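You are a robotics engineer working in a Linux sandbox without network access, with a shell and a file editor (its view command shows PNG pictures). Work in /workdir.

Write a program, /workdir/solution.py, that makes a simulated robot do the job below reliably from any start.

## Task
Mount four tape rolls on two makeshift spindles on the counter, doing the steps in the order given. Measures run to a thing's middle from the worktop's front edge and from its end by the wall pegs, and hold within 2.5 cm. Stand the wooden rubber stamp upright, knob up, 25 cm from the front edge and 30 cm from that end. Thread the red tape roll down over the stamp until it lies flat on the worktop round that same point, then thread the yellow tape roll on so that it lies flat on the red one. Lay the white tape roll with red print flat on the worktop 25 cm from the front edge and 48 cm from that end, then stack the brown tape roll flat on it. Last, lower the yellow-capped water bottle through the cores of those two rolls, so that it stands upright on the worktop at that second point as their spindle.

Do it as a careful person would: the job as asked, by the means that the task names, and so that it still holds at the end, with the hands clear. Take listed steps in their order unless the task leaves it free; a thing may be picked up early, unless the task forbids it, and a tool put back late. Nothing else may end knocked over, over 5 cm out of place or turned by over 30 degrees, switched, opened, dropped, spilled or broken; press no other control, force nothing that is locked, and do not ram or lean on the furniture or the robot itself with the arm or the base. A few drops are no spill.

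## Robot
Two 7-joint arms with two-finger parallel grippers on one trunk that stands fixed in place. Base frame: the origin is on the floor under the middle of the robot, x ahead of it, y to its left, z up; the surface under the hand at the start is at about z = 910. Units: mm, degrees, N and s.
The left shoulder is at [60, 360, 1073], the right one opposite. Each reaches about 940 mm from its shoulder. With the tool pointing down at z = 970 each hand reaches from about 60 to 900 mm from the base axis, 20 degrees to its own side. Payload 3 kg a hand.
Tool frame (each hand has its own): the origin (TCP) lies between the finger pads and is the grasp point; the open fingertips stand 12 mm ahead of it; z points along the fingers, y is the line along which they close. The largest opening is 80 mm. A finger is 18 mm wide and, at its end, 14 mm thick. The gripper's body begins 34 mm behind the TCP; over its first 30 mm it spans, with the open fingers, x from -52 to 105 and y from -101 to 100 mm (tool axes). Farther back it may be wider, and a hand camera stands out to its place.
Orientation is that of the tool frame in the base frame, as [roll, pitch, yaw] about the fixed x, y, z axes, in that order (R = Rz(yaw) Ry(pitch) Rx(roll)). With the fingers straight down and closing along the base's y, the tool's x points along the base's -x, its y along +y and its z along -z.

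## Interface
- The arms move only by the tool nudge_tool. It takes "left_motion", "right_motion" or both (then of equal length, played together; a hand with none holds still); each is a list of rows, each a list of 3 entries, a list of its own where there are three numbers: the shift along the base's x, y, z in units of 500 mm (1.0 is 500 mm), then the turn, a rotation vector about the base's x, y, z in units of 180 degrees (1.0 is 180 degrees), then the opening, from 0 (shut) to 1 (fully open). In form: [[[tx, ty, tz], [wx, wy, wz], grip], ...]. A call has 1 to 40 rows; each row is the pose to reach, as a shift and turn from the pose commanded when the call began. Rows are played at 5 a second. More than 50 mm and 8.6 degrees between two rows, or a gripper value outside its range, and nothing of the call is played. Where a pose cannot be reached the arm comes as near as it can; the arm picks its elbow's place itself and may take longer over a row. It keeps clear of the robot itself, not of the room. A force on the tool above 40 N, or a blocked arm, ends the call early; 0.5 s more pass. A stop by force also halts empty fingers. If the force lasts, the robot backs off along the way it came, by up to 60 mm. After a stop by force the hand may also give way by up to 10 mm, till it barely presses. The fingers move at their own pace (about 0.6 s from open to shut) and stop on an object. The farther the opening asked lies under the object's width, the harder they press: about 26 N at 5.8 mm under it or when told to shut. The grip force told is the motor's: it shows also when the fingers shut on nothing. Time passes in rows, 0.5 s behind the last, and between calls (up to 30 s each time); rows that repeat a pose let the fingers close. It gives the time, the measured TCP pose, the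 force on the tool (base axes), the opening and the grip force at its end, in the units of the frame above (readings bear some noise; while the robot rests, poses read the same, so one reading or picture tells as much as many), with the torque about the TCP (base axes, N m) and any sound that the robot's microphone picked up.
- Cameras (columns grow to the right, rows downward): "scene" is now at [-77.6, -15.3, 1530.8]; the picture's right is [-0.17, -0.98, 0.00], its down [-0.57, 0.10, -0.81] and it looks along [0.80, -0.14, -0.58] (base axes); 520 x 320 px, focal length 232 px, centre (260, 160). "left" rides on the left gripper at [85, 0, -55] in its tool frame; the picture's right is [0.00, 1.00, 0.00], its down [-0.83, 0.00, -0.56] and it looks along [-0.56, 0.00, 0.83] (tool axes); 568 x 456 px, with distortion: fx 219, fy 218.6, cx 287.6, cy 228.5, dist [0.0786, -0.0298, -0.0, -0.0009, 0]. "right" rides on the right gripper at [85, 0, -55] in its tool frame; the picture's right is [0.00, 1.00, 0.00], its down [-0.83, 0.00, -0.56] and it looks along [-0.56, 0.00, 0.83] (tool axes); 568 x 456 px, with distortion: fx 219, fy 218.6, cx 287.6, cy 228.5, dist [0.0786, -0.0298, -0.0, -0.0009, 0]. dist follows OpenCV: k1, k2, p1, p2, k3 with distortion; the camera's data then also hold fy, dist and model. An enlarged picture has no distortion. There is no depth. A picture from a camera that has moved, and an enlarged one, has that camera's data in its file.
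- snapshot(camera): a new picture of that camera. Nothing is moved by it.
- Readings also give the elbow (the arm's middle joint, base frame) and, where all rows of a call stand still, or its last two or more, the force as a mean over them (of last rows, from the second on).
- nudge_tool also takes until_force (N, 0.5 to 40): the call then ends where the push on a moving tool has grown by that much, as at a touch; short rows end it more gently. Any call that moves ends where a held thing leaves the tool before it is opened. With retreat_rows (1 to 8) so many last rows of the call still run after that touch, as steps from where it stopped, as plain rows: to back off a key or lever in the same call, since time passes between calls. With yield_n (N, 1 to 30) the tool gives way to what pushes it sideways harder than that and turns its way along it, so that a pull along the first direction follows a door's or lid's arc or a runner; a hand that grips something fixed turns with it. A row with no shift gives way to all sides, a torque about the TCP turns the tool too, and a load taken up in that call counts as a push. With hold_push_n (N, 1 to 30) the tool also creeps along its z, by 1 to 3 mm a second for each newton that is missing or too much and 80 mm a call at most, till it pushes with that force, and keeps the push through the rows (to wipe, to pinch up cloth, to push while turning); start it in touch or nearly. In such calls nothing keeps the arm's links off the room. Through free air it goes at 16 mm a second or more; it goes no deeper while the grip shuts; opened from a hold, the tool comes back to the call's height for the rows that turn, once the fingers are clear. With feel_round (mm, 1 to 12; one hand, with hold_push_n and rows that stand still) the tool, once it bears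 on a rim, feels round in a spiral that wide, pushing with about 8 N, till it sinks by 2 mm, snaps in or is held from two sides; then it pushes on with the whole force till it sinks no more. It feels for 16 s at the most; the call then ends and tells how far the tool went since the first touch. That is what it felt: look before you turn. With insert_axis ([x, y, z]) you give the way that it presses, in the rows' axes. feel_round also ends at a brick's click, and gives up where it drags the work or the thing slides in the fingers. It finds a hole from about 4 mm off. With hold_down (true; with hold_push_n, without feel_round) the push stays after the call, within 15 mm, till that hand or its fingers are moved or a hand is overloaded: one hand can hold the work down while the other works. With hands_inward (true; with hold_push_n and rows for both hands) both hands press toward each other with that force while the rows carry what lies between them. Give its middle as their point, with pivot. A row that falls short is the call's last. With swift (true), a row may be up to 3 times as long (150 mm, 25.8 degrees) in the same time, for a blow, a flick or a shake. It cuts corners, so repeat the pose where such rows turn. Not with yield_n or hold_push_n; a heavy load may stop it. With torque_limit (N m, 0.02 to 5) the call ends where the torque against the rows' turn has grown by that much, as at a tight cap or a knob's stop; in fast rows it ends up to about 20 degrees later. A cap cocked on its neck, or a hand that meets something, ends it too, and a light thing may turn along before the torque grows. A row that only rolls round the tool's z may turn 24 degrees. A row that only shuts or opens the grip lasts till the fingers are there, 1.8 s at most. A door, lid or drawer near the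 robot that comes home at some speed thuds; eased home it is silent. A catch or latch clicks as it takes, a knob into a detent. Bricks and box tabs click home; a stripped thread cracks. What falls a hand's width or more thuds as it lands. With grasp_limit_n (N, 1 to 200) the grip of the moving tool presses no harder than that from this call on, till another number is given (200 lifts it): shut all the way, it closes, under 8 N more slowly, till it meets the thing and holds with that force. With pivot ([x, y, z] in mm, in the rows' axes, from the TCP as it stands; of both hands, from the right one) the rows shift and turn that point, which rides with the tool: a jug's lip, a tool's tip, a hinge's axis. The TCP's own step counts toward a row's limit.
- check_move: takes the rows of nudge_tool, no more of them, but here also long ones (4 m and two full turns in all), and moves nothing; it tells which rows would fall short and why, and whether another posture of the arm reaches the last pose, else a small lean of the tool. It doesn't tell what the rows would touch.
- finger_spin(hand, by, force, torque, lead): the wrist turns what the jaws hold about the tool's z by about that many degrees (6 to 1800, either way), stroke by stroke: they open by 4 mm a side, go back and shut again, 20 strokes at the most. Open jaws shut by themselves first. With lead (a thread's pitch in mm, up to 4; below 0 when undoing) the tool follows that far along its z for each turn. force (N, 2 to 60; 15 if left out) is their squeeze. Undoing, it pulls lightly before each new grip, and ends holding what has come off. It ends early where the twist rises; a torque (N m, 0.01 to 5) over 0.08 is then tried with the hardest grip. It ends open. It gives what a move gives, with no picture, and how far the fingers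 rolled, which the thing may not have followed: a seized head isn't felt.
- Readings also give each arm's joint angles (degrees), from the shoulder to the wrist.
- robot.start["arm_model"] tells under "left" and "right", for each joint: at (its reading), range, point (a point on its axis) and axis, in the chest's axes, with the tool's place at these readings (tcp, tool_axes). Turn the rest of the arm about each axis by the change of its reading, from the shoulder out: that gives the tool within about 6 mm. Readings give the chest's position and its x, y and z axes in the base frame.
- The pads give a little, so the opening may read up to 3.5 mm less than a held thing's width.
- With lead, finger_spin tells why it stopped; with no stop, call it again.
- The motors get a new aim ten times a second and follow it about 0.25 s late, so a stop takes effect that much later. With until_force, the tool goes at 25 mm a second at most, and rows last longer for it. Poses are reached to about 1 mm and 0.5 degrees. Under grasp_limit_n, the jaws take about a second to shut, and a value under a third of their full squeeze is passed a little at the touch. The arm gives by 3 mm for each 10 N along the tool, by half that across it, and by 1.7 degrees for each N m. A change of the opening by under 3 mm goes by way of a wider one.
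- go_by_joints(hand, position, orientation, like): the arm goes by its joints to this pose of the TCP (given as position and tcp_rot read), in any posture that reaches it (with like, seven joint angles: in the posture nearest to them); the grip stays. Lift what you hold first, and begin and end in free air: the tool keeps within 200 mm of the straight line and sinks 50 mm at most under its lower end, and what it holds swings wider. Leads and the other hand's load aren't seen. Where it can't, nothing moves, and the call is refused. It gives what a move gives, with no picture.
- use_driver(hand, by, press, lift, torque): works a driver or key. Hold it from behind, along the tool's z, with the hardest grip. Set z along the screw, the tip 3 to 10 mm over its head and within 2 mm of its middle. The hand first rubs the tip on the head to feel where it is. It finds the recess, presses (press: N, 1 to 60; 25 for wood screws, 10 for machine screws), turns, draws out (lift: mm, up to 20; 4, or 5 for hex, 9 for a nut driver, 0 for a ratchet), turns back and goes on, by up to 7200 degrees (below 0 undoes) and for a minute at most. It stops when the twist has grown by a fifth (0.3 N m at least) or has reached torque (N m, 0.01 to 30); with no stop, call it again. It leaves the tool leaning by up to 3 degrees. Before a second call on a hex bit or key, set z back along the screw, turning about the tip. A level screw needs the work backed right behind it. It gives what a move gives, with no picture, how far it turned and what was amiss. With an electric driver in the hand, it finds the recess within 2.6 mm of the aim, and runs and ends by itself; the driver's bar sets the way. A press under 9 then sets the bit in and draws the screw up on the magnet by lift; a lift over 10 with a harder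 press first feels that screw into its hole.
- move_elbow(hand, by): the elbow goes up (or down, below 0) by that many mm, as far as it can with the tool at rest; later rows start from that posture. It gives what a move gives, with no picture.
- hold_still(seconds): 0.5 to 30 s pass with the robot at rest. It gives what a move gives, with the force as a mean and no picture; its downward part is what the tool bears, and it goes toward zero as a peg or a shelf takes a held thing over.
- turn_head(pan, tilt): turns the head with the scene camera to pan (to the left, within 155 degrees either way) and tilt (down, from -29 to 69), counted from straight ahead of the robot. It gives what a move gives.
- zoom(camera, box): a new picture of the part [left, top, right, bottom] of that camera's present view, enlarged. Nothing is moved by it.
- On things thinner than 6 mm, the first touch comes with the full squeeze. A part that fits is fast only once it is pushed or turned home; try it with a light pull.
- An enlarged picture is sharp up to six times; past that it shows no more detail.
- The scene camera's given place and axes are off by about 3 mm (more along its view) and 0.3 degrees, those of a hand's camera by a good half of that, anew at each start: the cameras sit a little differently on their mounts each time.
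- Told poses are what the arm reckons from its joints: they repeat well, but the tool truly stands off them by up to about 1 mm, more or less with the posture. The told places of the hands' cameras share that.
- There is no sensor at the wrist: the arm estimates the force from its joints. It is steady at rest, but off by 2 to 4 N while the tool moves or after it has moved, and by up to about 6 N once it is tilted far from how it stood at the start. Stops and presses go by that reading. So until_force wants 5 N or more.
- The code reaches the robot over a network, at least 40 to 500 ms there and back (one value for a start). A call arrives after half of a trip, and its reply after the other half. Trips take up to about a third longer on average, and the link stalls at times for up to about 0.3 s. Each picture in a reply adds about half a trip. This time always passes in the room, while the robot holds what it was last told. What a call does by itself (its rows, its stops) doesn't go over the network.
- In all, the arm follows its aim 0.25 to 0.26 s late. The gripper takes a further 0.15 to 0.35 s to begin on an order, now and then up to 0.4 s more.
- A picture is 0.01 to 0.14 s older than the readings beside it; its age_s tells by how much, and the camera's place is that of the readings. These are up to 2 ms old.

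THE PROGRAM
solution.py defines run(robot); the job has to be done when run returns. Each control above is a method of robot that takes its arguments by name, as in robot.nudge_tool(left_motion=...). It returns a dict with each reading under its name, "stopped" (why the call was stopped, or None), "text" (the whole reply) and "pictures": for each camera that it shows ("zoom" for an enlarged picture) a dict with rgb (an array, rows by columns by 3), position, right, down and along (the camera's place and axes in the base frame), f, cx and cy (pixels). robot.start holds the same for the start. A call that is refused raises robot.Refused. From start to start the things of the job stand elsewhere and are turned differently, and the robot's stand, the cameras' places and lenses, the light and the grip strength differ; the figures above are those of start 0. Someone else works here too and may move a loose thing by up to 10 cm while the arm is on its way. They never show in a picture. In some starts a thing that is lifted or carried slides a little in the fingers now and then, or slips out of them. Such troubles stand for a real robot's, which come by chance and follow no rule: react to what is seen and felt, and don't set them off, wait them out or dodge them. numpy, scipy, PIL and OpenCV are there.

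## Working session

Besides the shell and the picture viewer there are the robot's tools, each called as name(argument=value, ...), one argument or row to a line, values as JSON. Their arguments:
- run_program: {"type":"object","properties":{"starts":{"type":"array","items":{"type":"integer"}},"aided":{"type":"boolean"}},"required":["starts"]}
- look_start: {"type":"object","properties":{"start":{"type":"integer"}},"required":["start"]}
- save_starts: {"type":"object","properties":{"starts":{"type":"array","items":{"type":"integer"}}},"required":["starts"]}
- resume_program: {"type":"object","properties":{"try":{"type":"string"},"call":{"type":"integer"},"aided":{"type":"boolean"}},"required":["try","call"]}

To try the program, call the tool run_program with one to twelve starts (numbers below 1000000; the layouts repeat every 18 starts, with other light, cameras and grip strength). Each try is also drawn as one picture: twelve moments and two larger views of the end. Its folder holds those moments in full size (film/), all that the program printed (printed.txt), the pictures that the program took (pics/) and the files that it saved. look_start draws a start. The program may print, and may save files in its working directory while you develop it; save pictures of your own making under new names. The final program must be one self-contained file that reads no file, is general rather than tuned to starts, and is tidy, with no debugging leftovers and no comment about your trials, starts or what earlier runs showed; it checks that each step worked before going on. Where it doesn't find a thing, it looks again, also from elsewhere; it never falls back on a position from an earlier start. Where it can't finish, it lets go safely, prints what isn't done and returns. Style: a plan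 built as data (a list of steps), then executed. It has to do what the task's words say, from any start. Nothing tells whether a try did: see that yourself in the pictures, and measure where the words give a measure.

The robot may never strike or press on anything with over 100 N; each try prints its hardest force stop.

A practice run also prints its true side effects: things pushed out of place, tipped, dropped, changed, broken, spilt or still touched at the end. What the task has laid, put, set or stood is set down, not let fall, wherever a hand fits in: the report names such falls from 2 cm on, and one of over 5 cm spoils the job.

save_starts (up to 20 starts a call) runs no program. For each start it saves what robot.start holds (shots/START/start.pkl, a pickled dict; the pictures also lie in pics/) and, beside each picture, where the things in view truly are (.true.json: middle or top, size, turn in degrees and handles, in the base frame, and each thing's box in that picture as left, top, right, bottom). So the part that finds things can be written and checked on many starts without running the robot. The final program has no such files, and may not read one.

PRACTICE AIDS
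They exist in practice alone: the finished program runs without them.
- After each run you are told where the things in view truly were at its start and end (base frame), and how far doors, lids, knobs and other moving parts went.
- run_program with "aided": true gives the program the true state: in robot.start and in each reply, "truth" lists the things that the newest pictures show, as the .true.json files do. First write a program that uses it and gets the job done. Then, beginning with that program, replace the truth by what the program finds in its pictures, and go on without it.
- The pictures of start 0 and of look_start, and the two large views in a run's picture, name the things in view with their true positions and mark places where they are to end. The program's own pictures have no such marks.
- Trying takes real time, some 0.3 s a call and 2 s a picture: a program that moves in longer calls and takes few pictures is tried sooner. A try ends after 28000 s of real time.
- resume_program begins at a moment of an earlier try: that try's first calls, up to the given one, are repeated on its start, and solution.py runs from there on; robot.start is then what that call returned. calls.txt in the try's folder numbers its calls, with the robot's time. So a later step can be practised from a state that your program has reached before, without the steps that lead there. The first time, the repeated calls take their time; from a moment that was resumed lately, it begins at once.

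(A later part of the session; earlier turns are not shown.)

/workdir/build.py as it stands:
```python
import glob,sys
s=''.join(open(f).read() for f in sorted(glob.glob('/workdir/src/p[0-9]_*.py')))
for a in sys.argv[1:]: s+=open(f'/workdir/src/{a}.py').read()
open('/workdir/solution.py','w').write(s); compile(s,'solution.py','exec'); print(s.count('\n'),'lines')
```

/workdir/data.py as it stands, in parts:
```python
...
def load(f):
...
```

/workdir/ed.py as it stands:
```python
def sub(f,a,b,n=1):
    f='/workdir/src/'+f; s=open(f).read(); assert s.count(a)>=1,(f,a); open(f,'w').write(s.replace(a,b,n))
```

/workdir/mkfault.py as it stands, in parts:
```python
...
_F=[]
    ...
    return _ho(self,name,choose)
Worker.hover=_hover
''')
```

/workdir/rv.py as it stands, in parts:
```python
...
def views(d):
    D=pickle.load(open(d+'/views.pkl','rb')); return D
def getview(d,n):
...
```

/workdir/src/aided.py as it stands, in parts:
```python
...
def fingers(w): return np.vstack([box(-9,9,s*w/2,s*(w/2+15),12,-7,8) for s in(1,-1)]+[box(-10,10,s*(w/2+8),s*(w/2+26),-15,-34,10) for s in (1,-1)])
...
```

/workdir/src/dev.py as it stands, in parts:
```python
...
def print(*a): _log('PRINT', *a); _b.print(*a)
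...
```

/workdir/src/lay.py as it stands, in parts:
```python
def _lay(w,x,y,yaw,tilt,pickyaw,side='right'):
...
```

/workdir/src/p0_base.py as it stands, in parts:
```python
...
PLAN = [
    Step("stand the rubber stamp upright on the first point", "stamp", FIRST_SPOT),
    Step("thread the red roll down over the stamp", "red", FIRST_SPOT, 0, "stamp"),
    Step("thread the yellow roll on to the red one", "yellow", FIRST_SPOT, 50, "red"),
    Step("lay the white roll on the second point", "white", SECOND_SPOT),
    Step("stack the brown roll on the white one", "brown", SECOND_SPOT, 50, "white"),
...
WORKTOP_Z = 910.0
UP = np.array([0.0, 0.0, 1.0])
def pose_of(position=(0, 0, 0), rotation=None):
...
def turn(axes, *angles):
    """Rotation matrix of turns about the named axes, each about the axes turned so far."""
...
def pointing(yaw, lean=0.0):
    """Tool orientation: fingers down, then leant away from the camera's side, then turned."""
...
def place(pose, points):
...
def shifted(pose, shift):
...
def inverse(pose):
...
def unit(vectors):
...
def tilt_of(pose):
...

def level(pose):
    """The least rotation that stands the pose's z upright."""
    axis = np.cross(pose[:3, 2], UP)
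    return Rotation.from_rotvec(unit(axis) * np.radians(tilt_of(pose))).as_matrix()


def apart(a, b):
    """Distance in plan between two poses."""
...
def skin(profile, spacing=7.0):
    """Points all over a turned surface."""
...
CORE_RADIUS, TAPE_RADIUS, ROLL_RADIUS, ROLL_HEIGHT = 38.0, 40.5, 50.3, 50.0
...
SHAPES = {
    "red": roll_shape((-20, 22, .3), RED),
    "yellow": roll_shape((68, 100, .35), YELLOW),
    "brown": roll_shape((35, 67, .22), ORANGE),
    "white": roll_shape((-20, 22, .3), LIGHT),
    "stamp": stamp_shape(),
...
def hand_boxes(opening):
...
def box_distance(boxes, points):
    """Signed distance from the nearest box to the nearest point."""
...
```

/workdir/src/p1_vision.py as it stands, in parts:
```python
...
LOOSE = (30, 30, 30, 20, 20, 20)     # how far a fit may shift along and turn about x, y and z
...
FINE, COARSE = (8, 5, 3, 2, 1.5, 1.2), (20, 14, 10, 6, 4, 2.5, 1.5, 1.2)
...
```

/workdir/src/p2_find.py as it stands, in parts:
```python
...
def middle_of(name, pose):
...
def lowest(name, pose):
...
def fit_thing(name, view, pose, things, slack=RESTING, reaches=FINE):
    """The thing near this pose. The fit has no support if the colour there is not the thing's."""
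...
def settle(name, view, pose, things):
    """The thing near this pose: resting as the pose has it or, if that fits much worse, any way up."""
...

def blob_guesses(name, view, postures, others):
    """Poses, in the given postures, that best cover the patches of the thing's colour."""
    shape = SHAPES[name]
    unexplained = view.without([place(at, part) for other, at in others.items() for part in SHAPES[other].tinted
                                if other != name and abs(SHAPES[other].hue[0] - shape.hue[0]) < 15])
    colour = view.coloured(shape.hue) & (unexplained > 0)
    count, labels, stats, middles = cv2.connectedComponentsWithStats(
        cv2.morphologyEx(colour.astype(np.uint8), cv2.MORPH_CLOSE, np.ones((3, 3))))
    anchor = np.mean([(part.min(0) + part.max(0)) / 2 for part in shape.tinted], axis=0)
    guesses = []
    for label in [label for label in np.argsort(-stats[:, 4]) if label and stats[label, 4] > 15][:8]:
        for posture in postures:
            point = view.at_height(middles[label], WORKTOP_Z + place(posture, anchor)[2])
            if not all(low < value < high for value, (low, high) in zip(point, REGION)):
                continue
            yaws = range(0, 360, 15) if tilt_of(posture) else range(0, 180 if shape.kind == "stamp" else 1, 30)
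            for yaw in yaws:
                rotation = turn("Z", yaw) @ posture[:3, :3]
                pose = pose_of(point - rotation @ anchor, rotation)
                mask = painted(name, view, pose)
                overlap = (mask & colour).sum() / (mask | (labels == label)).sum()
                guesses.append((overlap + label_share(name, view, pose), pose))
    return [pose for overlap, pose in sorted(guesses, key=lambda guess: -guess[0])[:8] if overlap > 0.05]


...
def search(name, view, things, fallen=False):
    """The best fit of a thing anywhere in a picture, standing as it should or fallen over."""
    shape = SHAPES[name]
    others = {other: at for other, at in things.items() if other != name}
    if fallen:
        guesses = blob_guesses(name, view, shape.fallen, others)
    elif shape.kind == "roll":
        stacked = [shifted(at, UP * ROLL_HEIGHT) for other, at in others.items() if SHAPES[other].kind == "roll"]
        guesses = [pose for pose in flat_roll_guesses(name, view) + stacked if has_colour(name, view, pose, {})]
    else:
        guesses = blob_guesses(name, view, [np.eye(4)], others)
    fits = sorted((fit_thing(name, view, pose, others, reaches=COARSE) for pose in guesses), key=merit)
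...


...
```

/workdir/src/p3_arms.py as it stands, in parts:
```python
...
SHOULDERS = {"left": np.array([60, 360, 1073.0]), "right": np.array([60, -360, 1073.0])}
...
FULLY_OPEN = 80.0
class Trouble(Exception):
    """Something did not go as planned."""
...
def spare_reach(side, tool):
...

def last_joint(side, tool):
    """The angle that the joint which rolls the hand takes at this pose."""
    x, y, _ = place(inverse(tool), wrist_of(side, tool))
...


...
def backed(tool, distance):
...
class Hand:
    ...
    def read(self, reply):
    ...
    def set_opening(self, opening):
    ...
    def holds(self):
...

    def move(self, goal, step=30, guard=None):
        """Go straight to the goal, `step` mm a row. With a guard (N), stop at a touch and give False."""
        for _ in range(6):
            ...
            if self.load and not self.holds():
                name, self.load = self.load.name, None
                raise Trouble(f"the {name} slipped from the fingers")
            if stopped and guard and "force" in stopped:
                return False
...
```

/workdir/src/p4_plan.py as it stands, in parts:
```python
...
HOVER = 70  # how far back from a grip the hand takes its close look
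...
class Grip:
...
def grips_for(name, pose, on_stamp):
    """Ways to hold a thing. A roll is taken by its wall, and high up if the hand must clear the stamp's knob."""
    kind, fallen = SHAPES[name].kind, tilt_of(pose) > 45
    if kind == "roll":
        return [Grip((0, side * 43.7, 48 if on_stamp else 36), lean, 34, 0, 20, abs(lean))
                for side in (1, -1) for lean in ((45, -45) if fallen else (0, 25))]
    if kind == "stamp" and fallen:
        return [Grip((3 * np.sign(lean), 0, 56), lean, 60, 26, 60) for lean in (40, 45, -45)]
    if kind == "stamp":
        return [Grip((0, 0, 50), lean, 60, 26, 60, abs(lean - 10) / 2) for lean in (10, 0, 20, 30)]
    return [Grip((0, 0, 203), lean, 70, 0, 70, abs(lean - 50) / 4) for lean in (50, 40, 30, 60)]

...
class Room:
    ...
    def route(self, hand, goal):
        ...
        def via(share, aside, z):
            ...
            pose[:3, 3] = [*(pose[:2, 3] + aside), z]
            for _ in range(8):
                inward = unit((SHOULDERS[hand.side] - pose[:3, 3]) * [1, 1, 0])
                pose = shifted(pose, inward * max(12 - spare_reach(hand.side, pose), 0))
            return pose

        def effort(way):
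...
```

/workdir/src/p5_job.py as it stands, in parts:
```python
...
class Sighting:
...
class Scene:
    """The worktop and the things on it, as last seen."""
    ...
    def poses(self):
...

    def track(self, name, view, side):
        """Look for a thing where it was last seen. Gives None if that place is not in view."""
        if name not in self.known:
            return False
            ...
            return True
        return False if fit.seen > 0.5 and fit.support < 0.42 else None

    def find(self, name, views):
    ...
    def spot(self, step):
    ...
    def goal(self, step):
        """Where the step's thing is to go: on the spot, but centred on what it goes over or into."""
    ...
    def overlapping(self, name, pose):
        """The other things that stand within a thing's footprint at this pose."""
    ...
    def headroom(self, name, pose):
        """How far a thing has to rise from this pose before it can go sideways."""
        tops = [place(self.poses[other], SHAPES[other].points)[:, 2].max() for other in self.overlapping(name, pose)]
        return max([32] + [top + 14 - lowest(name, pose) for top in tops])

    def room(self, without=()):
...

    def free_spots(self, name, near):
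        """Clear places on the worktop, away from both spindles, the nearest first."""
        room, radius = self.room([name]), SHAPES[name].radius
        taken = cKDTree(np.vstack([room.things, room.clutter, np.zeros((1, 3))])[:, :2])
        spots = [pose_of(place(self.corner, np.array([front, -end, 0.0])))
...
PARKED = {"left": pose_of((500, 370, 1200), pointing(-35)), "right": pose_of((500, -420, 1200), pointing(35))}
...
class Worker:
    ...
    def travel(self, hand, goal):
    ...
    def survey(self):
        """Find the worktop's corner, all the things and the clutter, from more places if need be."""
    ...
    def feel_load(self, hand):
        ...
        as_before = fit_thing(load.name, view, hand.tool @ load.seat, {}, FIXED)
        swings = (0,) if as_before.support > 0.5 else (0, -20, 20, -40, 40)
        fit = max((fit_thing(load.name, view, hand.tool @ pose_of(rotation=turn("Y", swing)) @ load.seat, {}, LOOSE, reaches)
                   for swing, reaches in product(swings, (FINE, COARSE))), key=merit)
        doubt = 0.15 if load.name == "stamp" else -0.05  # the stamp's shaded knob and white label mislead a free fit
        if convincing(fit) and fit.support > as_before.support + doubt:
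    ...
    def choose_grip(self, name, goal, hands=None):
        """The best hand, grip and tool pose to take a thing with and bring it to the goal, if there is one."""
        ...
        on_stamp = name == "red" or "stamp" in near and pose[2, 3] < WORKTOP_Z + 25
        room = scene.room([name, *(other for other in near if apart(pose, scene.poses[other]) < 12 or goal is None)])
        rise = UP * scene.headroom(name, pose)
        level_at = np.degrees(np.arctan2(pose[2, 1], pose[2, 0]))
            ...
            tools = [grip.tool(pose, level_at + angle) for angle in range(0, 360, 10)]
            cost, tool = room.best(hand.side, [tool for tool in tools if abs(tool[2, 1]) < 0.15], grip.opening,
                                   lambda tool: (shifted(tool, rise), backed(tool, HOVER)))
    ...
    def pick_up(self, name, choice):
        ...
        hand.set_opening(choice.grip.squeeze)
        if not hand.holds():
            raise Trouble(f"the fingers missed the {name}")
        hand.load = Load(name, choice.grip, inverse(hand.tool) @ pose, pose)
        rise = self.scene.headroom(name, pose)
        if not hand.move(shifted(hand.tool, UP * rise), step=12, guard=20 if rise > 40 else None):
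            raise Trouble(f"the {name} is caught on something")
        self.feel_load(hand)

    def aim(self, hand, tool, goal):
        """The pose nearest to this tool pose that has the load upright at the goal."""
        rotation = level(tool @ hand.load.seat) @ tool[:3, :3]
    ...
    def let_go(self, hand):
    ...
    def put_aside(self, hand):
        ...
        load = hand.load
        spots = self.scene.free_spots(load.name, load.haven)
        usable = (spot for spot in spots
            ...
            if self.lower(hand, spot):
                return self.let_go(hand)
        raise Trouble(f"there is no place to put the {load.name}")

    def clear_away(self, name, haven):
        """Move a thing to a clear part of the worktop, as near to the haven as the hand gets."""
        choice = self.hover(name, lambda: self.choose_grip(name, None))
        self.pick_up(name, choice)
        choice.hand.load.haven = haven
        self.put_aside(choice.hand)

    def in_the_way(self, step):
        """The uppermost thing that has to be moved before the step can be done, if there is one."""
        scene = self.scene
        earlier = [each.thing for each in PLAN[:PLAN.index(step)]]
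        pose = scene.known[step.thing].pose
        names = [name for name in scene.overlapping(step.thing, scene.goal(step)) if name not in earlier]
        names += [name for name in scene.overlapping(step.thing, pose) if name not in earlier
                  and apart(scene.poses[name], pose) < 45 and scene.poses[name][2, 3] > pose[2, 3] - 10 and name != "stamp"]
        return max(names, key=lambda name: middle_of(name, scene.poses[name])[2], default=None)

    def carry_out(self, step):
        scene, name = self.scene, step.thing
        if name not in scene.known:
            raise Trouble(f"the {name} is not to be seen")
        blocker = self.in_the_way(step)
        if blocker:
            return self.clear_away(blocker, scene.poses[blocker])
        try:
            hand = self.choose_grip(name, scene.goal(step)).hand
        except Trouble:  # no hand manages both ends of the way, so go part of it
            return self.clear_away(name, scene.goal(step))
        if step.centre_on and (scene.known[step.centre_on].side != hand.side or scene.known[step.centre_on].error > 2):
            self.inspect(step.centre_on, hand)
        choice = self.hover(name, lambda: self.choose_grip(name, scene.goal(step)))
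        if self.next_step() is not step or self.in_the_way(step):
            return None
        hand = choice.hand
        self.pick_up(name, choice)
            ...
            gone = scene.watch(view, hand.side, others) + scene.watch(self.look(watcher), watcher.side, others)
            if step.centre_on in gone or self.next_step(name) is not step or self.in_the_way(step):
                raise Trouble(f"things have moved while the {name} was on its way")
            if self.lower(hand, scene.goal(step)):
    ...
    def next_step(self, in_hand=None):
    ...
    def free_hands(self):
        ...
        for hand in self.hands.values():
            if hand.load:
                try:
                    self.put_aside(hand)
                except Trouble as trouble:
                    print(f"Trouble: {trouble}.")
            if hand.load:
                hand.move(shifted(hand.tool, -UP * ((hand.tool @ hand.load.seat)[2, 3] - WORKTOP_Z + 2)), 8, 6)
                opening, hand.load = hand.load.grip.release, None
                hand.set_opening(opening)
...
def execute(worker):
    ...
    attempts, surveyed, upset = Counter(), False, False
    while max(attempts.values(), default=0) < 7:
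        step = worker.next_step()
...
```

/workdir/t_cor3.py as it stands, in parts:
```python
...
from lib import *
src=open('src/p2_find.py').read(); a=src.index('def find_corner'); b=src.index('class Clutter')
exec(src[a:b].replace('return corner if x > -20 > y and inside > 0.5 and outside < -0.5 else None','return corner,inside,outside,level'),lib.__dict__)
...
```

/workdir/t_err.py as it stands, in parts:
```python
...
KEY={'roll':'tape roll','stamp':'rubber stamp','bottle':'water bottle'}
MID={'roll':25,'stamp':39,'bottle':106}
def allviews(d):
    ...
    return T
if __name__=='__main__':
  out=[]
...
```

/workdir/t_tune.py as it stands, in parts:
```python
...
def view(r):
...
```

run_program(
  starts=[2,4],
  aided=true,
)

```text
start 2: the program ran to its end; ended at 116 s after 77 calls; force stops 0; side effects: stamp tipped; picture: runs/021_start2/film.png
truly, at the start (base frame, mm): rubber stamp middle [619.0, -4.0, 949.0], turned -180.0 degrees; service counter worktop top [788.0, -750.0, 910.0], turned -90.0 degrees; tape roll middle [590.0, 192.0, 935.0], turned 15.0 degrees; tape roll middle [740.0, 206.0, 935.0], turned -108.0 degrees; tape roll middle [625.0, -209.0, 935.0], turned -7.0 degrees; tape roll middle [780.0, -281.0, 935.0], turned 180.0 degrees; water bottle middle [853.0, -158.0, 1016.0], turned 48.0 degrees; lid middle [853.0, -158.0, 1120.0], turned 48.0 degrees; kitchen scale tare button middle [842.0, 11.0, 929.0], slid to -0.0 (shut 0.0, open 2.0); kitchen scale middle [928.0, 66.0, 919.0], turned -90.0 degrees; top left service counter drawer middle [725.0, 21.0, 778.0], slid to 0.0 (shut 0.0, open 475.0)
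truly, at the end (base frame, mm): rubber stamp middle [607.0, -16.0, 926.0], turned 127.0 degrees; service counter worktop top [788.0, -750.0, 910.0], turned -90.0 degrees; tape roll middle [590.0, 192.0, 935.0], turned 15.0 degrees; tape roll middle [740.0, 206.0, 935.0], turned -108.0 degrees; tape roll middle [625.0, -209.0, 935.0], turned -7.0 degrees; tape roll middle [780.0, -281.0, 935.0], turned 180.0 degrees; water bottle middle [853.0, -158.0, 1016.0], turned 48.0 degrees; microfibre cloth middle [629.0, -702.0, 913.0], its own corners [[501.0, -561.0, 913.0], [488.0, -820.0, 913.0], [750.0, -837.0, 913.0], [763.0, -577.0, 913.0]], 100% lying open; lid middle [853.0, -158.0, 1120.0], turned 48.0 degrees
truly, parts that move: kitchen scale tare button slides from 0 (shut) to 2 (open) mm: -0 at the start, -0 to -0 on the way, -0 at the end; top left service counter drawer slides from 0 (shut) to 475 (open) mm: 0 at the start, 0 to 0 on the way, 0 at the end; second socket switch turns from -7 (shut) to 7 (open) degrees: 7 at the start, 7 to 7 on the way, 7 at the end; second left service counter drawer slides from 0 (shut) to 475 (open) mm: 0 at the start, 0 to 0 on the way, 0 at the end; third left service counter drawer slides from 0 (shut) to 475 (open) mm: 0 at the start, 0 to 0 on the way, 0 at the end
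Not done: stand the rubber stamp upright on the first point; thread the red roll down over the stamp; thread the yellow roll on to the red one; lay the white roll on the second point; stack the brown roll on the white one; lower the bottle through both cores.

start 4: the program ran to its end; ended at 116 s after 78 calls; force stops 0; side effects: stamp tipped; picture: runs/021_start4/film.png
truly, at the start (base frame, mm): rubber stamp middle [567.0, -78.0, 949.0], turned -180.0 degrees; service counter worktop top [788.0, -750.0, 910.0], turned -90.0 degrees; tape roll middle [637.0, 230.0, 935.0], turned -46.0 degrees; tape roll middle [786.0, 216.0, 935.0], turned 106.0 degrees; tape roll middle [658.0, -295.0, 935.0], turned -47.0 degrees; tape roll middle [827.0, -359.0, 935.0], turned -104.0 degrees; water bottle middle [863.0, -233.0, 1016.0], turned -96.0 degrees; lid middle [863.0, -233.0, 1120.0], turned -96.0 degrees
truly, at the end (base frame, mm): rubber stamp middle [638.0, 1.0, 932.0], turned 30.0 degrees; service counter worktop top [788.0, -750.0, 910.0], turned -90.0 degrees; tape roll middle [637.0, 230.0, 935.0], turned -46.0 degrees; tape roll middle [786.0, 216.0, 935.0], turned 106.0 degrees; tape roll middle [658.0, -295.0, 935.0], turned -47.0 degrees; tape roll middle [827.0, -359.0, 935.0], turned -104.0 degrees; water bottle middle [863.0, -233.0, 1016.0], turned -96.0 degrees; lid middle [863.0, -233.0, 1120.0], turned -96.0 degrees; microfibre cloth middle [629.0, -702.0, 913.0], its own corners [[501.0, -561.0, 913.0], [488.0, -820.0, 913.0], [750.0, -837.0, 913.0], [763.0, -577.0, 913.0]], 100% lying open
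truly, parts that move: kitchen scale tare button slides from 0 (shut) to 2 (open) mm: -0 at the start, -0 to -0 on the way, -0 at the end; second socket switch turns from -7 (shut) to 7 (open) degrees: 7 at the start, 7 to 7 on the way, 7 at the end; top left service counter drawer slides from 0 (shut) to 475 (open) mm: 0 at the start, 0 to 0 on the way, 0 at the end; second left service counter drawer slides from 0 (shut) to 475 (open) mm: 0 at the start, 0 to 0 on the way, 0 at the end; third left service counter drawer slides from 0 (shut) to 475 (open) mm: 0 at the start, 0 to 0 on the way, 0 at the end
Not done: stand the rubber stamp upright on the first point; thread the red roll down over the stamp; thread the yellow roll on to the red one; lay the white roll on the second point; stack the brown roll on the white one; lower the bottle through both cores.
```

```bash
cd /workdir; for s in 2 4; do awk '/LAID|PRINT/{f=1} f' runs/021_start$s/log.txt | grep -v " look " | grep -E "TRUTH|saw|GRIP|LIFT|LOOSE|PRINT|CRASH|STOP|Error|upright" | sed 's/yaw.*rch//' | cut -c1-150; done
```

```text
 23   44.8 TRUTH [([608.0, -17.0, 926.0], 89, 126.0)]
 23   44.8       saw stamp [576.7 -39.5 926.2] t90.0 sup 0.79 seen 1.00 err 0.9 ERR [0.4 0.2 0.2] truetilt 89
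 28   53.0 GRIP 60 26 [([608.0, -17.0, 926.0], 89, 126.0)]
 30   54.6 LIFT [([608.0, -17.0, 955.0], 89, 126.0)]
 32   56.3 LIFT [([609.0, -17.0, 985.0], 89, 126.0)]
 34   57.7 LIFT [([608.0, -17.0, 1005.0], 89, 126.0)]
 38   65.2 TRUTH [([608.0, -16.0, 926.0], 89, 126.0)]
 38   65.2       saw stamp [576.5 -39.8 926.3] t90.0 sup 0.89 seen 1.00 err 0.7 ERR [-0.  -0.8  0.3] truetilt 89
 43   72.5 GRIP 60 0 [([608.0, -16.0, 925.0], 89, 127.0)]
 45   74.1 LIFT [([608.0, -17.0, 955.0], 89, 127.0)]
 47   75.8 LIFT [([608.0, -17.0, 985.0], 89, 127.0)]
 49   77.2 LIFT [([608.0, -17.0, 1005.0], 89, 127.0)]
 53   85.2 TRUTH [([608.0, -17.0, 926.0], 89, 127.0)]
 53   85.2       saw stamp [576.5 -40.2 926.2] t90.0 sup 0.86 seen 1.00 err 0.7 ERR [-0.2  0.1  0.2] truetilt 89
 58   92.2 GRIP 50 20 [([608.0, -17.0, 926.0], 89, 127.0)]
 60   93.8 LIFT [([607.0, -17.0, 956.0], 89, 127.0)]
 62   95.5 LIFT [([607.0, -17.0, 985.0], 89, 127.0)]
 64   96.8 LIFT [([608.0, -17.0, 1006.0], 89, 127.0)]
 66   98.3 LOOSE 23 29.6 [([607.0, -17.0, 1005.0], 89, 127.0)]
 68   99.7 LOOSE 25 29.8 [([608.0, -17.0, 1005.0], 89, 127.0)]
 70  101.2 LOOSE 27 29.9 [([608.0, -17.0, 1006.0], 89, 127.0)]
 72  102.7 LOOSE 28.5 30.3 [([608.0, -17.0, 1006.0], 89, 127.0)]
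 77  115.8 PRINT Not done: stand the rubber stamp upright on the first point; thread the red roll down over the stamp; thread the yellow roll on to th
 23   43.6 TRUTH [([634.0, 0.0, 932.0], 108, 28.0)]
 23   43.6       saw stamp [602.3 -16.7 943.9] t108.0 sup 0.91 seen 1.00 err 1.0 ERR [ 1.1  0.7 -0.2] truetilt 108
 28   51.5 GRIP 60 26 [([634.0, 0.0, 932.0], 109, 28.0)]
 30   53.2 LIFT [([634.0, -1.0, 962.0], 108, 28.0)]
 32   54.9 LIFT [([634.0, 0.0, 992.0], 108, 28.0)]
 34   56.3 LIFT [([634.0, 0.0, 1012.0], 108, 28.0)]
 38   64.1 TRUTH [([634.0, -1.0, 932.0], 108, 28.0)]
 38   64.1       saw stamp [601.4 -17.7 944.1] t108.0 sup 0.89 seen 1.00 err 0.7 ERR [0.  0.9 0. ] truetilt 108
 43   71.2 GRIP 60 0 [([634.0, -1.0, 932.0], 109, 29.0)]
 45   72.9 LIFT [([638.0, 0.0, 932.0], 108, 28.0)]
 46   73.9    mv r 4 [652.6   9.5 958.7]  96 w 0.0 gf 23.5 F [-0.4, 0.4, 1.0] g STOP stopped in row 1 (right hand): the held thing left the tool; the 
 48   75.3 LIFT [([638.0, 0.0, 932.0], 108, 28.0)]
 50   76.8 LIFT [([638.0, 0.0, 932.0], 108, 28.0)]
 51   80.5    mv r 12 [652.9   9.7 953.2]  97 w 0.0 gf 23.2 F [-0.1, 1.7, 0.5] g6 STOP stopped in row 9 (right hand): the force on the tool changed by
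 54   84.0 TRUTH [([638.0, 1.0, 932.0], 108, 29.0)]
 54   84.0       saw stamp [604.9 -16.8 944. ] t108.0 sup 0.90 seen 1.00 err 0.8 ERR [-0.5  0.  -0.1] truetilt 108
 59   91.3 GRIP 50 20 [([638.0, 1.0, 933.0], 108, 28.0)]
 61   93.1 LIFT [([637.0, 1.0, 962.0], 108, 28.0)]
 63   94.8 LIFT [([638.0, 1.0, 993.0], 109, 27.0)]
 65   96.2 LIFT [([638.0, 1.0, 1013.0], 109, 27.0)]
 67   97.7 LOOSE 23 30.0 [([638.0, 1.0, 1012.0], 109, 27.0)]
 69   99.1 LOOSE 25 30.0 [([638.0, 1.0, 1012.0], 109, 27.0)]
 71  100.6 LOOSE 27 30.2 [([638.0, 1.0, 1012.0], 109, 27.0)]
 73  102.1 LOOSE 28.5 30.5 [([638.0, 1.0, 1012.0], 108, 27.0)]
 78  115.5 PRINT Not done: stand the rubber stamp upright on the first point; thread the red roll down over the stamp; thread the yellow roll on to th
```

```bash
cd /workdir; cat > t_sup.py <<'E'
from t_err import *
UNDER={s.thing:s.centre_on for s in PLAN}
for d in sorted(glob.glob('runs/015_*'))[:7]+['runs/016_start5']:
    out=[]; L=list(allviews(d))
    for (v,r),(v2,r2) in zip(L,L[1:]):
        if r['load'] and UNDER[r['load'][0]] and r2['side']!=r['side']:
            n=r['load'][0]; u=UNDER[n]; P=dict(r['poses']); P[n]=r['tool']@r['load'][1]
            f=settle(u,v,P[u],P); g=settle(u,v2,P[u],P)
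            # what a wrong belief would give
            w=[settle(u,v,shifted(P[u],s),{**P,u:shifted(P[u],s)}) for s in ([30,0,0],[0,-30,0],[-40,40,0])]
            out.append('%s own %.2f/%.2f other %.2f/%.2f'%(u[:3],f.support,f.seen,g.support,g.seen))
    print(d[5:],' | '.join(out))
E
python3 t_sup.py
```

```text
015_start13 sta own 0.00/0.00 other 1.00/0.17 | red own 0.98/0.40 other 0.77/0.35 | whi own 0.94/0.39 other 0.64/0.46 | bro own 0.00/0.00 other 0.80/0.66
015_start21 sta own 0.00/0.00 other 0.98/0.44 | red own 1.00/0.40 other 0.76/0.43 | whi own 0.97/0.39 other 0.00/0.00 | bro own 0.00/0.00 other 0.00/0.22
015_start22 sta own 0.00/0.00 other 0.00/0.00 | red own 0.98/0.40 other 0.88/0.26 | whi own 1.00/0.39 other 0.24/0.10 | bro own 0.00/0.00 other 0.68/0.25
015_start23 sta own 0.00/0.00 other 1.00/0.41 | red own 0.92/0.39 other 0.77/0.41 | whi own 0.95/0.37 other 0.00/0.00 | bro own 0.00/0.00 other 0.93/0.17
015_start24 sta own 0.00/0.00 other 0.00/0.00 | red own 0.96/0.38 other 0.00/0.00 | whi own 0.98/0.38 other 0.61/0.26 | bro own 0.00/0.00 other 0.90/0.38
015_start25 sta own 0.00/0.00 other 0.00/0.00 | red own 0.98/0.40 other 0.83/0.28 | whi own 0.96/0.40 other 0.00/0.00 | bro own 0.00/0.00 other 0.75/0.23
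015_start26 sta own 0.00/0.00 other 0.98/0.81 | red own 0.97/0.39 other 0.77/0.65 | whi own 0.99/0.39 other 0.61/0.26 | bro own 0.00/0.00 other 0.71/0.27
016_start5 sta own 0.00/0.00 other 0.96/0.41 | red own 0.94/0.39 other 0.89/0.43 | whi own 0.17/0.49 other 0.00/0.00
```

```bash
cd /workdir; cat > t_slide.py <<'E'
from t_err import *
for d in sorted(glob.glob('runs/01[2-5]_*'),key=lambda d:int(d.split('start')[1])):
    V=views(d)['views']; out=[]; prev=None
    for r in V:
        if not r['load']: 
            continue
        n,seat=r['load']; k=SHAPES[n].kind; m=place(r['tool']@seat,UP*MID[k]); c=[t for t in r['truth'] if t['name']==KEY[k]]
        if not c: continue
        t=min(c,key=lambda t:np.linalg.norm(m-t['centre'])); loc=place(inverse(r['tool']),np.array(t['centre']))
        if prev and prev[0]==n and np.linalg.norm(loc-prev[1])>3.5: out.append('%s %s tilt %s'%(n,(loc-prev[1]).round(0),t['tilt']))
        elif (not prev or prev[0]!=n) and np.linalg.norm(m-t['centre'])>4: out.append('first %s %s tilt %s'%(n,(t['centre']-m).round(0),t['tilt']))
        prev=(n,loc)
    if out: print(d[5:],' | '.join(out))
E
python3 t_slide.py
```

```text
014_start20 red [ 0. -1.  7.] tilt 1
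015_start22 red [-0.  0.  4.] tilt 1
```

```bash
cd /workdir; cp -r src src_bak3; python3 - <<'E'
from ed import sub
sub('p2_find.py','''            yaws = range(0, 360, 15) if tilt_of(posture) else range(0, 180 if shape.kind == "stamp" else 1, 30)
            for yaw in yaws:
''','''            for yaw in yaws_to_try(shape, posture):
''')
sub('p2_find.py','''def blob_guesses(''','''def yaws_to_try(shape, posture):
    """Either face of a fallen roll may count as its top; the one toward the robot is taken."""
    if tilt_of(posture):
        return range(90, 271, 15) if shape.kind == "roll" else range(0, 360, 15)
    return range(0, 180, 30) if shape.kind == "stamp" else [0]


def blob_guesses(''')
sub('p0_base.py','''def level(pose):''','''def has_fallen(pose):
    return tilt_of(pose) > 45


def level(pose):''')
sub('p3_arms.py','''def last_joint(side, tool):''','''def within_reach(side, tool):
    """The pose, drawn toward the shoulder as far as the arm needs."""
    for _ in range(8):
        inward = unit((SHOULDERS[side] - tool[:3, 3]) * [1, 1, 0])
        tool = shifted(tool, inward * max(12 - spare_reach(side, tool), 0))
    return tool


def last_joint(side, tool):''')
sub('p4_plan.py','''            for _ in range(8):
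                inward = unit((SHOULDERS[hand.side] - pose[:3, 3]) * [1, 1, 0])
                pose = shifted(pose, inward * max(12 - spare_reach(hand.side, pose), 0))
            return pose
''','''            return within_reach(hand.side, pose)
''')
sub('p4_plan.py','''    kind, fallen = SHAPES[name].kind, tilt_of(pose) > 45
''','''    kind, fallen = SHAPES[name].kind, has_fallen(pose)
''')
sub('p4_plan.py','''        return [Grip((3 * np.sign(lean), 0, 56), lean, 60, 26, 60) for lean in (40, 45, -45)]
''','''        return [Grip((-4 * side, 0, 56), side * lean, 48, 26, 56, lean)
                for side in (1, -1) for lean in range(45, 136, 15)]
''')
sub('p4_plan.py','''    return [Grip((0, 0, 203), lean, 70, 0, 70''','''    if fallen:
        return [Grip((0, 0, 205), side * lean, 60, 28, 70, lean) for side in (1, -1) for lean in range(45, 106, 15)]
    return [Grip((0, 0, 203), lean, 70, 0, 70''')
sub('p5_job.py','''        room = scene.room([name, *(other for other in near if apart(pose, scene.poses[other]) < 12 or goal is None)])
''','''        stacked = [other for other in near if apart(pose, scene.poses[other]) < 12 or goal is None]
        room = scene.room([] if has_fallen(pose) else [name, *stacked])
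''')
sub('p5_job.py','''if abs(tool[2, 1]) < 0.15]''','''if abs(tool[2, 1]) < 0.2]''')
E
cat > t_fall.py <<'E'
from lib import *
import types
def worker(d):
    V=pickle.load(open(d+'/views.pkl','rb'))
    P=[v['poses'] for v in V['views'] if len(v['poses'])==6][0]
    w=Worker.__new__(Worker); w.scene=Scene(); w.scene.corner=V['corner']; w.scene.clutter=V['clutter']
    w.hands={s:types.SimpleNamespace(side=s,tool=PARKED[s],load=None,opening=80) for s in SHOULDERS}
    for n,p in P.items(): w.scene.known[n]=Sighting(p,1,'left')
    return w
def laid(name,posture,xy,yaw):
    R=turn('Z',yaw)@posture[:3,:3]; m=R@(UP*SHAPES[name].height/2)
    return pose_of([xy[0]-m[0],xy[1]-m[1],910+posture[2,3]],R)
if __name__=='__main__':
  name=sys.argv[1]
  for d in sys.argv[2:]:
    w=worker('runs/'+d); sc=w.scene; step=[s for s in PLAN if s.thing==name][0]
    for s in PLAN[:PLAN.index(step)]: sc.known[s.thing].pose=sc.spot(s)
    a=sc.known[name].pose[:2,3].copy(); b=sc.goal(step)[:2,3]
    for share in ((0.3,1.15) if name=='stamp' else (0.1,)):
      for k,po in enumerate(SHAPES[name].fallen):
        out=''; t=time.time()
        for yaw in range(0,360,30) if SHAPES[name].kind!='roll' else range(90,271,15):
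            sc.known[name].pose=laid(name,po,a+share*(b-a),yaw)
            try: c=w.choose_grip(name,None); out+=' %s%4d'%(c.hand.side[0],c.grip.lean)
            except Trouble: out+='     .'
        print(d[4:],(a+share*(b-a)).round(),k,out,'%.1f'%(time.time()-t),flush=True)
E
python3 t_fall.py stamp 012_start1 012_start2 013_start11 013_start8; python3 t_fall.py brown 012_start1 012_start2 012_start5;  python3 t_fall.py bottle 012_start1 012_start2 012_start5
```

```text
start1 [634.  54.] 0  l 105 r  90 r  90     .     . r  45 l  45 l  45 l  45 l  45 r  45     . 0.9
start1 [634.  54.] 1  l  90 l  75 r  75     . r  45 r  45 l  45 l  45 l  45 l  45 r  45 l  75 1.2
start1 [634.  54.] 2      . r 105 r 105     .     . r  60 l  60 l  60 l  60 l  60 r  60     . 0.7
start1 [810. -12.] 0  r 120 r 105 r 120 l  45 r  90 r  45 r -75 l  45 r -60 r  45 r -90 l 120 0.6
start1 [810. -12.] 1  r 105 r 105 r 105 l  45 r  60 r  45 r  45 l  45 r -60 r  45 l 105 r 105 0.8
start1 [810. -12.] 2      .     .     . l  75 r 105 r  75 r -90 l  60 r -90 r  60     .     . 0.5
start2 [653.  13.] 0  l  75 l  60 l  45 l  45 r  45 r  45 l  45 l  45 l  45 r  45 r  45 l  75 1.5
start2 [653.  13.] 1  l  75 l  60 l  45 l  45 r  45 r  45 l  45 l  45 l  45 r  45 r  45 r  60 1.9
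start2 [653.  13.] 2  l  90 l  90 l  60 l  60 r  60 r  60 l  60 l  60 l  60 r  60 r  60 r  90 1.1
start2 [744.  58.] 0  l  90 r 105 l -60 l -90 l -60 l -90 l  45 l  45 l  45 r  45 l  90 l  90 1.0
start2 [744.  58.] 1  l  90 l  90 l -60 l  60 r  60 r  45 l  45 l  45 l  45 r  45 r -60 l  90 1.4
start2 [744.  58.] 2  l 105 l 105 l  75 r 105 l -90 r 105 l  60 l  60 l  60 r -90 l 105 l 105 0.8
start11 [754.  -9.] 0  r  90 l  90 r  90 l  45 l -60 r  45 r  45 l  45 r -60 r -60 r -90 r  90 1.2
start11 [754.  -9.] 1  r  90 l  90 l  45 l  45 r  45 r  45 r  45 l  45 l  45 r  45 r  60 r  90 1.6
start11 [754.  -9.] 2  r 105 l 105 r 105 l  60 r  75 r  60 r  60 l  60 r -90 r -90 r 105 r 105 0.9
start11 [712.  60.] 0  l  90 l  75 l -90 l -90 r  75 l -90 l -75 r -90 l  45 r  45 r -60 l  90 1.0
start11 [712.  60.] 1  l  90 l  75 l  75 l  60 r  60 r  60 l  45 l  45 l  45 r  45 r  45 r  75 1.4
start11 [712.  60.] 2  l 105 l  90 l 105 r 105 r 105 r 105 l -90 l 105 l  60 r  60 r  75 l 105 0.8
start8 [ 626. -135.] 0  r  60 r  60 l  45 r  45 r  45 r  45 r  45 l  45 r -60 r  45 r  45 r  60 1.1
start8 [ 626. -135.] 1  r  60 r  60 r  45 r  45 r  45 r  45 r  45 l  45 l  45 r  45 r  45 r  45 1.4
start8 [ 626. -135.] 2  r  75 r  90 l  60 r  60 r  60 r  60 r  60 l  60 r -90 r  60 r  75 r  75 0.9
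start8 [812.  28.] 0      . r 120 l -90 l -90 l -75     . r  45 l  45 r -60 r  45 l 120     . 0.6
start8 [812.  28.] 1  l 105 l 105 l -90 l  60 l -60 r  45 l  45 l  45 r -60 r  45 l 105 l 105 0.8
start8 [812.  28.] 2      .     . l 105     . l -90     . r  60 l  60 r -90 r  60     .     . 0.5
start1 [ 846. -360.] 0      .     .     .     .     .     .     .     .     .     .     .     .     . 0.2
start2 [ 776. -265.] 0      .     .     .     .     .     .     .     .     .     .     .     .     . 0.3
start5 [ 769. -355.] 0      .     .     .     .     .     .     .     .     .     .     .     .     . 0.2
start1 [ 921. -243.] 0      .     .     .     .     .     .     .     . r  45     .     .     . 0.4
start2 [ 844. -155.] 0      .     .     .     .     .     .     .     . r -60 r  45     .     . 0.6
start5 [ 825. -208.] 0      .     .     .     .     .     .     .     . r  45 r  45 r  90     . 0.6
```

```bash
cd /workdir; python3 - <<'E'
from lib import *
P=skin([(CORE_RADIUS,0),(ROLL_RADIUS,0),(ROLL_RADIUS,50),(CORE_RADIUS,50),(CORE_RADIUS,0)],2)
for lean in (0,25,35,45,-45,55):
  for op in (34,24):
    print(lean,op,[ '%d:%.1f'%(z,box_distance(hand_boxes(op),place(inverse(Grip((0,43.7,z),lean,op,0,20).tool(np.eye(4),0)),P))) for z in (36,40,44,47,50)])
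for x in (-6,-12,-18):
  for lean in (45,55):
    print('x',x,lean,[ '%d:%.1f'%(z,box_distance(hand_boxes(26),place(inverse(Grip((x,43,z),lean,op,0,20).tool(np.eye(4),0)),P))) for z in (36,40,44,47,50)])
E
```

```text
0 34 ['36:9.7', '40:9.7', '44:9.7', '47:9.7', '50:9.7']
0 24 ['36:4.9', '40:4.9', '44:4.9', '47:4.9', '50:4.9']
25 34 ['36:7.1', '40:8.1', '44:8.1', '47:8.1', '50:8.1']
25 24 ['36:3.5', '40:3.5', '44:3.6', '47:3.5', '50:3.6']
35 34 ['36:0.7', '40:4.7', '44:7.6', '47:7.6', '50:7.6']
35 24 ['36:0.7', '40:3.2', '44:3.2', '47:3.1', '50:3.2']
45 34 ['36:-4.4', '40:-1.6', '44:1.8', '47:4.8', '50:7.3']
45 24 ['36:-4.4', '40:-1.6', '44:1.8', '47:3.1', '50:3.0']
-45 34 ['36:-4.4', '40:-1.6', '44:1.8', '47:4.8', '50:7.3']
-45 24 ['36:-4.4', '40:-1.6', '44:1.8', '47:3.1', '50:3.0']
55 34 ['36:-9.5', '40:-6.6', '44:-3.8', '47:-1.7', '50:0.7']
55 24 ['36:-9.5', '40:-6.6', '44:-3.8', '47:-1.7', '50:0.7']
x -6 45 ['36:-4.4', '40:-1.6', '44:1.8', '47:3.3', '50:3.2']
x -6 55 ['36:-9.5', '40:-6.6', '44:-3.8', '47:-1.7', '50:0.7']
x -12 45 ['36:-3.3', '40:-1.1', '44:0.2', '47:0.7', '50:0.3']
x -12 55 ['36:-6.4', '40:-4.3', '44:-1.4', '47:-0.5', '50:0.5']
x -18 45 ['36:-4.6', '40:-3.0', '44:-2.5', '47:-1.9', '50:-1.9']
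x -18 55 ['36:-6.6', '40:-4.5', '44:-3.5', '47:-2.4', '50:-2.2']
```

```bash
cd /workdir; python3 - <<'E'
from ed import sub
sub('p4_plan.py','''        return [Grip((0, side * 43.7, 48 if on_stamp else 36), lean, 34, 0, 20, abs(lean))
                for side in (1, -1) for lean in ((45, -45) if fallen else (0, 25))]
''','''        return [Grip((0, side * 43.7, 48 if on_stamp else 45 if fallen else 36), lean, 34, 0, 20, abs(lean))
                for side in (1, -1) for lean in ((40, -45) if fallen else (0, 25))]
''')
sub('p5_job.py','''        return False if fit.seen > 0.5 and fit.support < 0.42 else None
''','''        return False if fit.seen > enough and fit.support < 0.42 else None
''')
sub('p5_job.py','''    def track(self, name, view, side):
        """Look for a thing where it was last seen. Gives None if that place is not in view."""
''','''    def track(self, name, view, side, enough=0.5):
        """Look for a thing where it was last seen. Gives None if not enough of that place is in view to tell."""
''')
sub('p5_job.py','''        tops = [place(self.poses[other], SHAPES[other].points)[:, 2].max() for other in self.overlapping(name, pose)]
        return max([32] + [top + 14 - lowest(name, pose) for top in tops])
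''','''        if name == "bottle" and has_fallen(pose):  # lifted by its cap, it swings upright
            return SHAPES[name].height
        tops = [place(self.poses[other], SHAPES[other].points)[:, 2].max() for other in self.overlapping(name, pose)]
        return max([32] + [top + 14 - lowest(name, pose) for top in tops])
''')
sub('p5_job.py','''        swings = (0,) if as_before.support > 0.5 else (0, -20, 20, -40, 40)
        fit = max((fit_thing(load.name, view, hand.tool @ pose_of(rotation=turn("Y", swing)) @ load.seat, {}, LOOSE, reaches)
                   for swing, reaches in product(swings, (FINE, COARSE))), key=merit)
''','''        slips = [np.eye(4)]
        if as_before.support < 0.5:
            slips = [pose_of(UP * slide, turn("Y", swing)) for slide in (0, 20) for swing in (0, -20, 20, -40, 40)]
        fit = max((fit_thing(load.name, view, hand.tool @ slip @ load.seat, {}, LOOSE, reaches)
                   for slip, reaches in product(slips, (FINE, COARSE))), key=merit)
''')
sub('p5_job.py','''            raise Trouble(f"the {name} is caught on something")
''','''            raise Trouble(f"the {name} is caught on something")
        if name == "bottle" and has_fallen(pose):
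            hand.set_opening(0)
            hand.load.seat = inverse(hand.tool) @ pose_of(hand.tool[:3, 3] - choice.grip.at)
''')
sub('p5_job.py','''                return self.let_go(hand)
        raise Trouble(f"there is no place to put the {load.name}")
''','''                return self.let_go(hand)
        return self.lay_down(hand)

    def lay_down(self, hand):
        """Put down a load that the hand cannot hold upright: as nearly so as it can, and near the robot."""
        load, room = hand.load, self.scene.room([hand.load.name])
        spots = self.scene.free_spots(load.name, shifted(load.haven, [-150, 0, 0]), 55)[:3]
        options = [(np.inf, None)]
        for spot, yaw, lean in product(spots, range(0, 360, 20), range(-45, 51, 5)):
            pose = pose_of(rotation=pointing(yaw, lean)) @ load.seat
            foot = [*middle_of(load.name, pose)[:2], lowest(load.name, pose)]
            tool = pose_of(spot[:3, 3] - foot, pointing(yaw, lean))
            if spare_reach(hand.side, backed(tool, HOVER)) > 3:
                cost = room.cost(hand.side, tool, load.grip.release, load)
                options.append((cost + 3 * tilt_of(pose) + 20 * pose[0, 2], tool))
        cost, tool = min(options, key=itemgetter(0))
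        if cost == np.inf:
            raise Trouble(f"there is no place to put the {load.name}")
        self.travel(hand, shifted(tool, UP * 32))
        self.put_down_here(hand)
        self.withdraw(hand)
        self.survey()

    def put_down_here(self, hand):
        """Lower the load straight down till it rests on something, and open the fingers."""
        load, hand.load = hand.load, None
        drop = lowest(load.name, hand.tool @ load.seat) - WORKTOP_Z
        hand.move(shifted(hand.tool, -UP * (drop + 1)), step=8, guard=6)
        hand.set_opening(load.grip.release)
        self.scene.known[load.name] = Sighting(hand.tool @ load.seat)

    def withdraw(self, hand):
        """Draw an empty hand back from whatever is between or under its fingers."""
        if hand.tool[2, 3] < WORKTOP_Z + 230:
            hand.set_opening(max(hand.opening, 20))
            hand.move(within_reach(hand.side, backed(hand.tool, HOVER)), step=15)
''')
sub('p5_job.py','''            if hand.load:
                hand.move(shifted(hand.tool, -UP * ((hand.tool @ hand.load.seat)[2, 3] - WORKTOP_Z + 2)), 8, 6)
                opening, hand.load = hand.load.grip.release, None
                hand.set_opening(opening)
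            if hand.tool[2, 3] < WORKTOP_Z + 230:
                hand.opening = max(hand.opening, min(hand.width + 8, FULLY_OPEN))
                hand.move(backed(hand.tool, 60), step=15)
''','''            if hand.load:
                self.put_down_here(hand)
            self.withdraw(hand)
''')
sub('p5_job.py','''    def free_spots(self, name, near):
        """Clear places on the worktop, away from both spindles, the nearest first."""
        room, radius = self.room([name]), SHAPES[name].radius
''','''    def free_spots(self, name, near, radius):
        """Clear places on the worktop, away from both spindles, the nearest first."""
        room = self.room([name])
''')
sub('p5_job.py','''self.scene.free_spots(load.name, load.haven)''','''self.scene.free_spots(load.name, load.haven, SHAPES[load.name].radius)''')
sub('p5_job.py','''        blocker = self.in_the_way(step)
        if blocker:
''','''        blocker = name if has_fallen(scene.poses[name]) else self.in_the_way(step)
        if blocker:
''')
sub('p5_job.py','''            if step.centre_on in gone or self.next_step(name) is not step or self.in_the_way(step):
''','''            if step.height and scene.track(step.centre_on, view, hand.side, enough=0.25) is False:
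                gone.append(step.centre_on)
            if step.centre_on in gone or self.next_step(name) is not step or self.in_the_way(step):
''')
sub('p5_job.py','default=0) < 7:','default=0) < 10:')
E
grep -n "set_opening(max(hand.opening, 20))" src/p5_job.py
```

```text
380:            hand.set_opening(max(hand.opening, 20))
```

```bash
cd /workdir; python3 - <<'E'
from ed import sub
sub('p3_arms.py','''                name, self.load = self.load.name, None
                raise Trouble(f"the {name} slipped from the fingers")
''','''                raise Trouble(f"the {self.release().name} slipped from the fingers")
''')
sub('p3_arms.py','''    def move(self, goal''','''    def release(self):
        """Open the fingers round the load, which is given back."""
        load, self.load = self.load, None
        self.set_opening(load.grip.release)
        return load

    def move(self, goal''')
sub('p5_job.py','''        if not hand.holds():
            raise Trouble(f"the fingers missed the {name}")
''','''        if not hand.holds():
            hand.set_opening(choice.grip.opening)
            raise Trouble(f"the fingers missed the {name}")
''')
sub('p5_job.py','''        load, hand.load = hand.load, None
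        pose = hand.tool @ load.seat
        hand.set_opening(load.grip.release)
        hand.move(backed(hand.tool, HOVER), step=15)
''','''        pose = hand.tool @ hand.load.seat
        load = hand.release()
        self.withdraw(hand)
''')
sub('p5_job.py','''        load, hand.load = hand.load, None
        drop = lowest(load.name, hand.tool @ load.seat) - WORKTOP_Z
        hand.move(shifted(hand.tool, -UP * (drop + 1)), step=8, guard=6)
        hand.set_opening(load.grip.release)
        self.scene.known[load.name] = Sighting(hand.tool @ load.seat)
''','''        name, seat = hand.load.name, hand.load.seat
        hand.move(shifted(hand.tool, UP * (WORKTOP_Z - 1 - lowest(name, hand.tool @ seat))), step=8, guard=6)
        self.scene.known[name] = Sighting(hand.tool @ seat)
        hand.release()
''')
sub('p5_job.py','''        if hand.tool[2, 3] < WORKTOP_Z + 230:
            hand.set_opening(max(hand.opening, 20))
            hand.move(within_reach(hand.side, backed(hand.tool, HOVER)), step=15)
''','''        hand.move(within_reach(hand.side, backed(hand.tool, HOVER)), step=15)
''')
sub('p5_job.py','''                self.put_down_here(hand)
            self.withdraw(hand)
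''','''                self.put_down_here(hand)
            if hand.tool[2, 3] < WORKTOP_Z + 230:
                self.withdraw(hand)
''')
s=open('mkfault.py').read()
s=s.replace("""Worker.hover=_hover
""","""Worker.hover=_hover
_co=Worker.carry_out
class _End(BaseException): pass
def _carry(self,step):
    for f in _F:
        if f[0]=='lay' and step.thing=='stamp':   # lay:x:y:yaw:tilt:pickyaw:side
            _F.remove(f); _lay(self,*map(float,f[1:6]),f[6]); raise Trouble('FAULT laid')
        if f[0]=='until' and step.thing==f[1]: raise _End()
    return _co(self,step)
Worker.carry_out=_carry
_ex=execute
def execute(w):
    try: _ex(w)
    except _End: pass
""").replace("+'''\n_F=[]","+open('/workdir/src/lay.py').read()+'''\n_F=[]")
open('mkfault.py','w').write(s)
E
grep -n "withdraw" src/p5_job.py; python3 mkfault.py 2=lay:720:40:40:50:88:right,until:red 4=lay:620:-20:-60:68:0:right,until:red 5=lay:740:0:100:50:88:right,until:red 6=lay:650:20:150:60:10:right,until:red; python3 build.py dev fault
```

```text
328:        self.withdraw(hand)
366:        self.withdraw(hand)
376:    def withdraw(self, hand):
442:                self.withdraw(hand)
1528 lines
```

```bash
cd /workdir; python3 - <<'E'
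from ed import sub
sub('p3_arms.py','''def within_reach(side, tool):
    """The pose, drawn toward the shoulder as far as the arm needs."""''','''def within_reach(side, tool, spare):
    """The pose, drawn toward the shoulder until the arm has this much reach to spare."""''')
sub('p3_arms.py','max(12 - spare_reach','max(spare - spare_reach')
sub('p4_plan.py','within_reach(hand.side, pose)','within_reach(hand.side, pose, 12)')
sub('p5_job.py','backed(hand.tool, HOVER)), step=15','backed(hand.tool, HOVER), 0), step=15')
E
python3 build.py dev fault
```

```text
1528 lines
```

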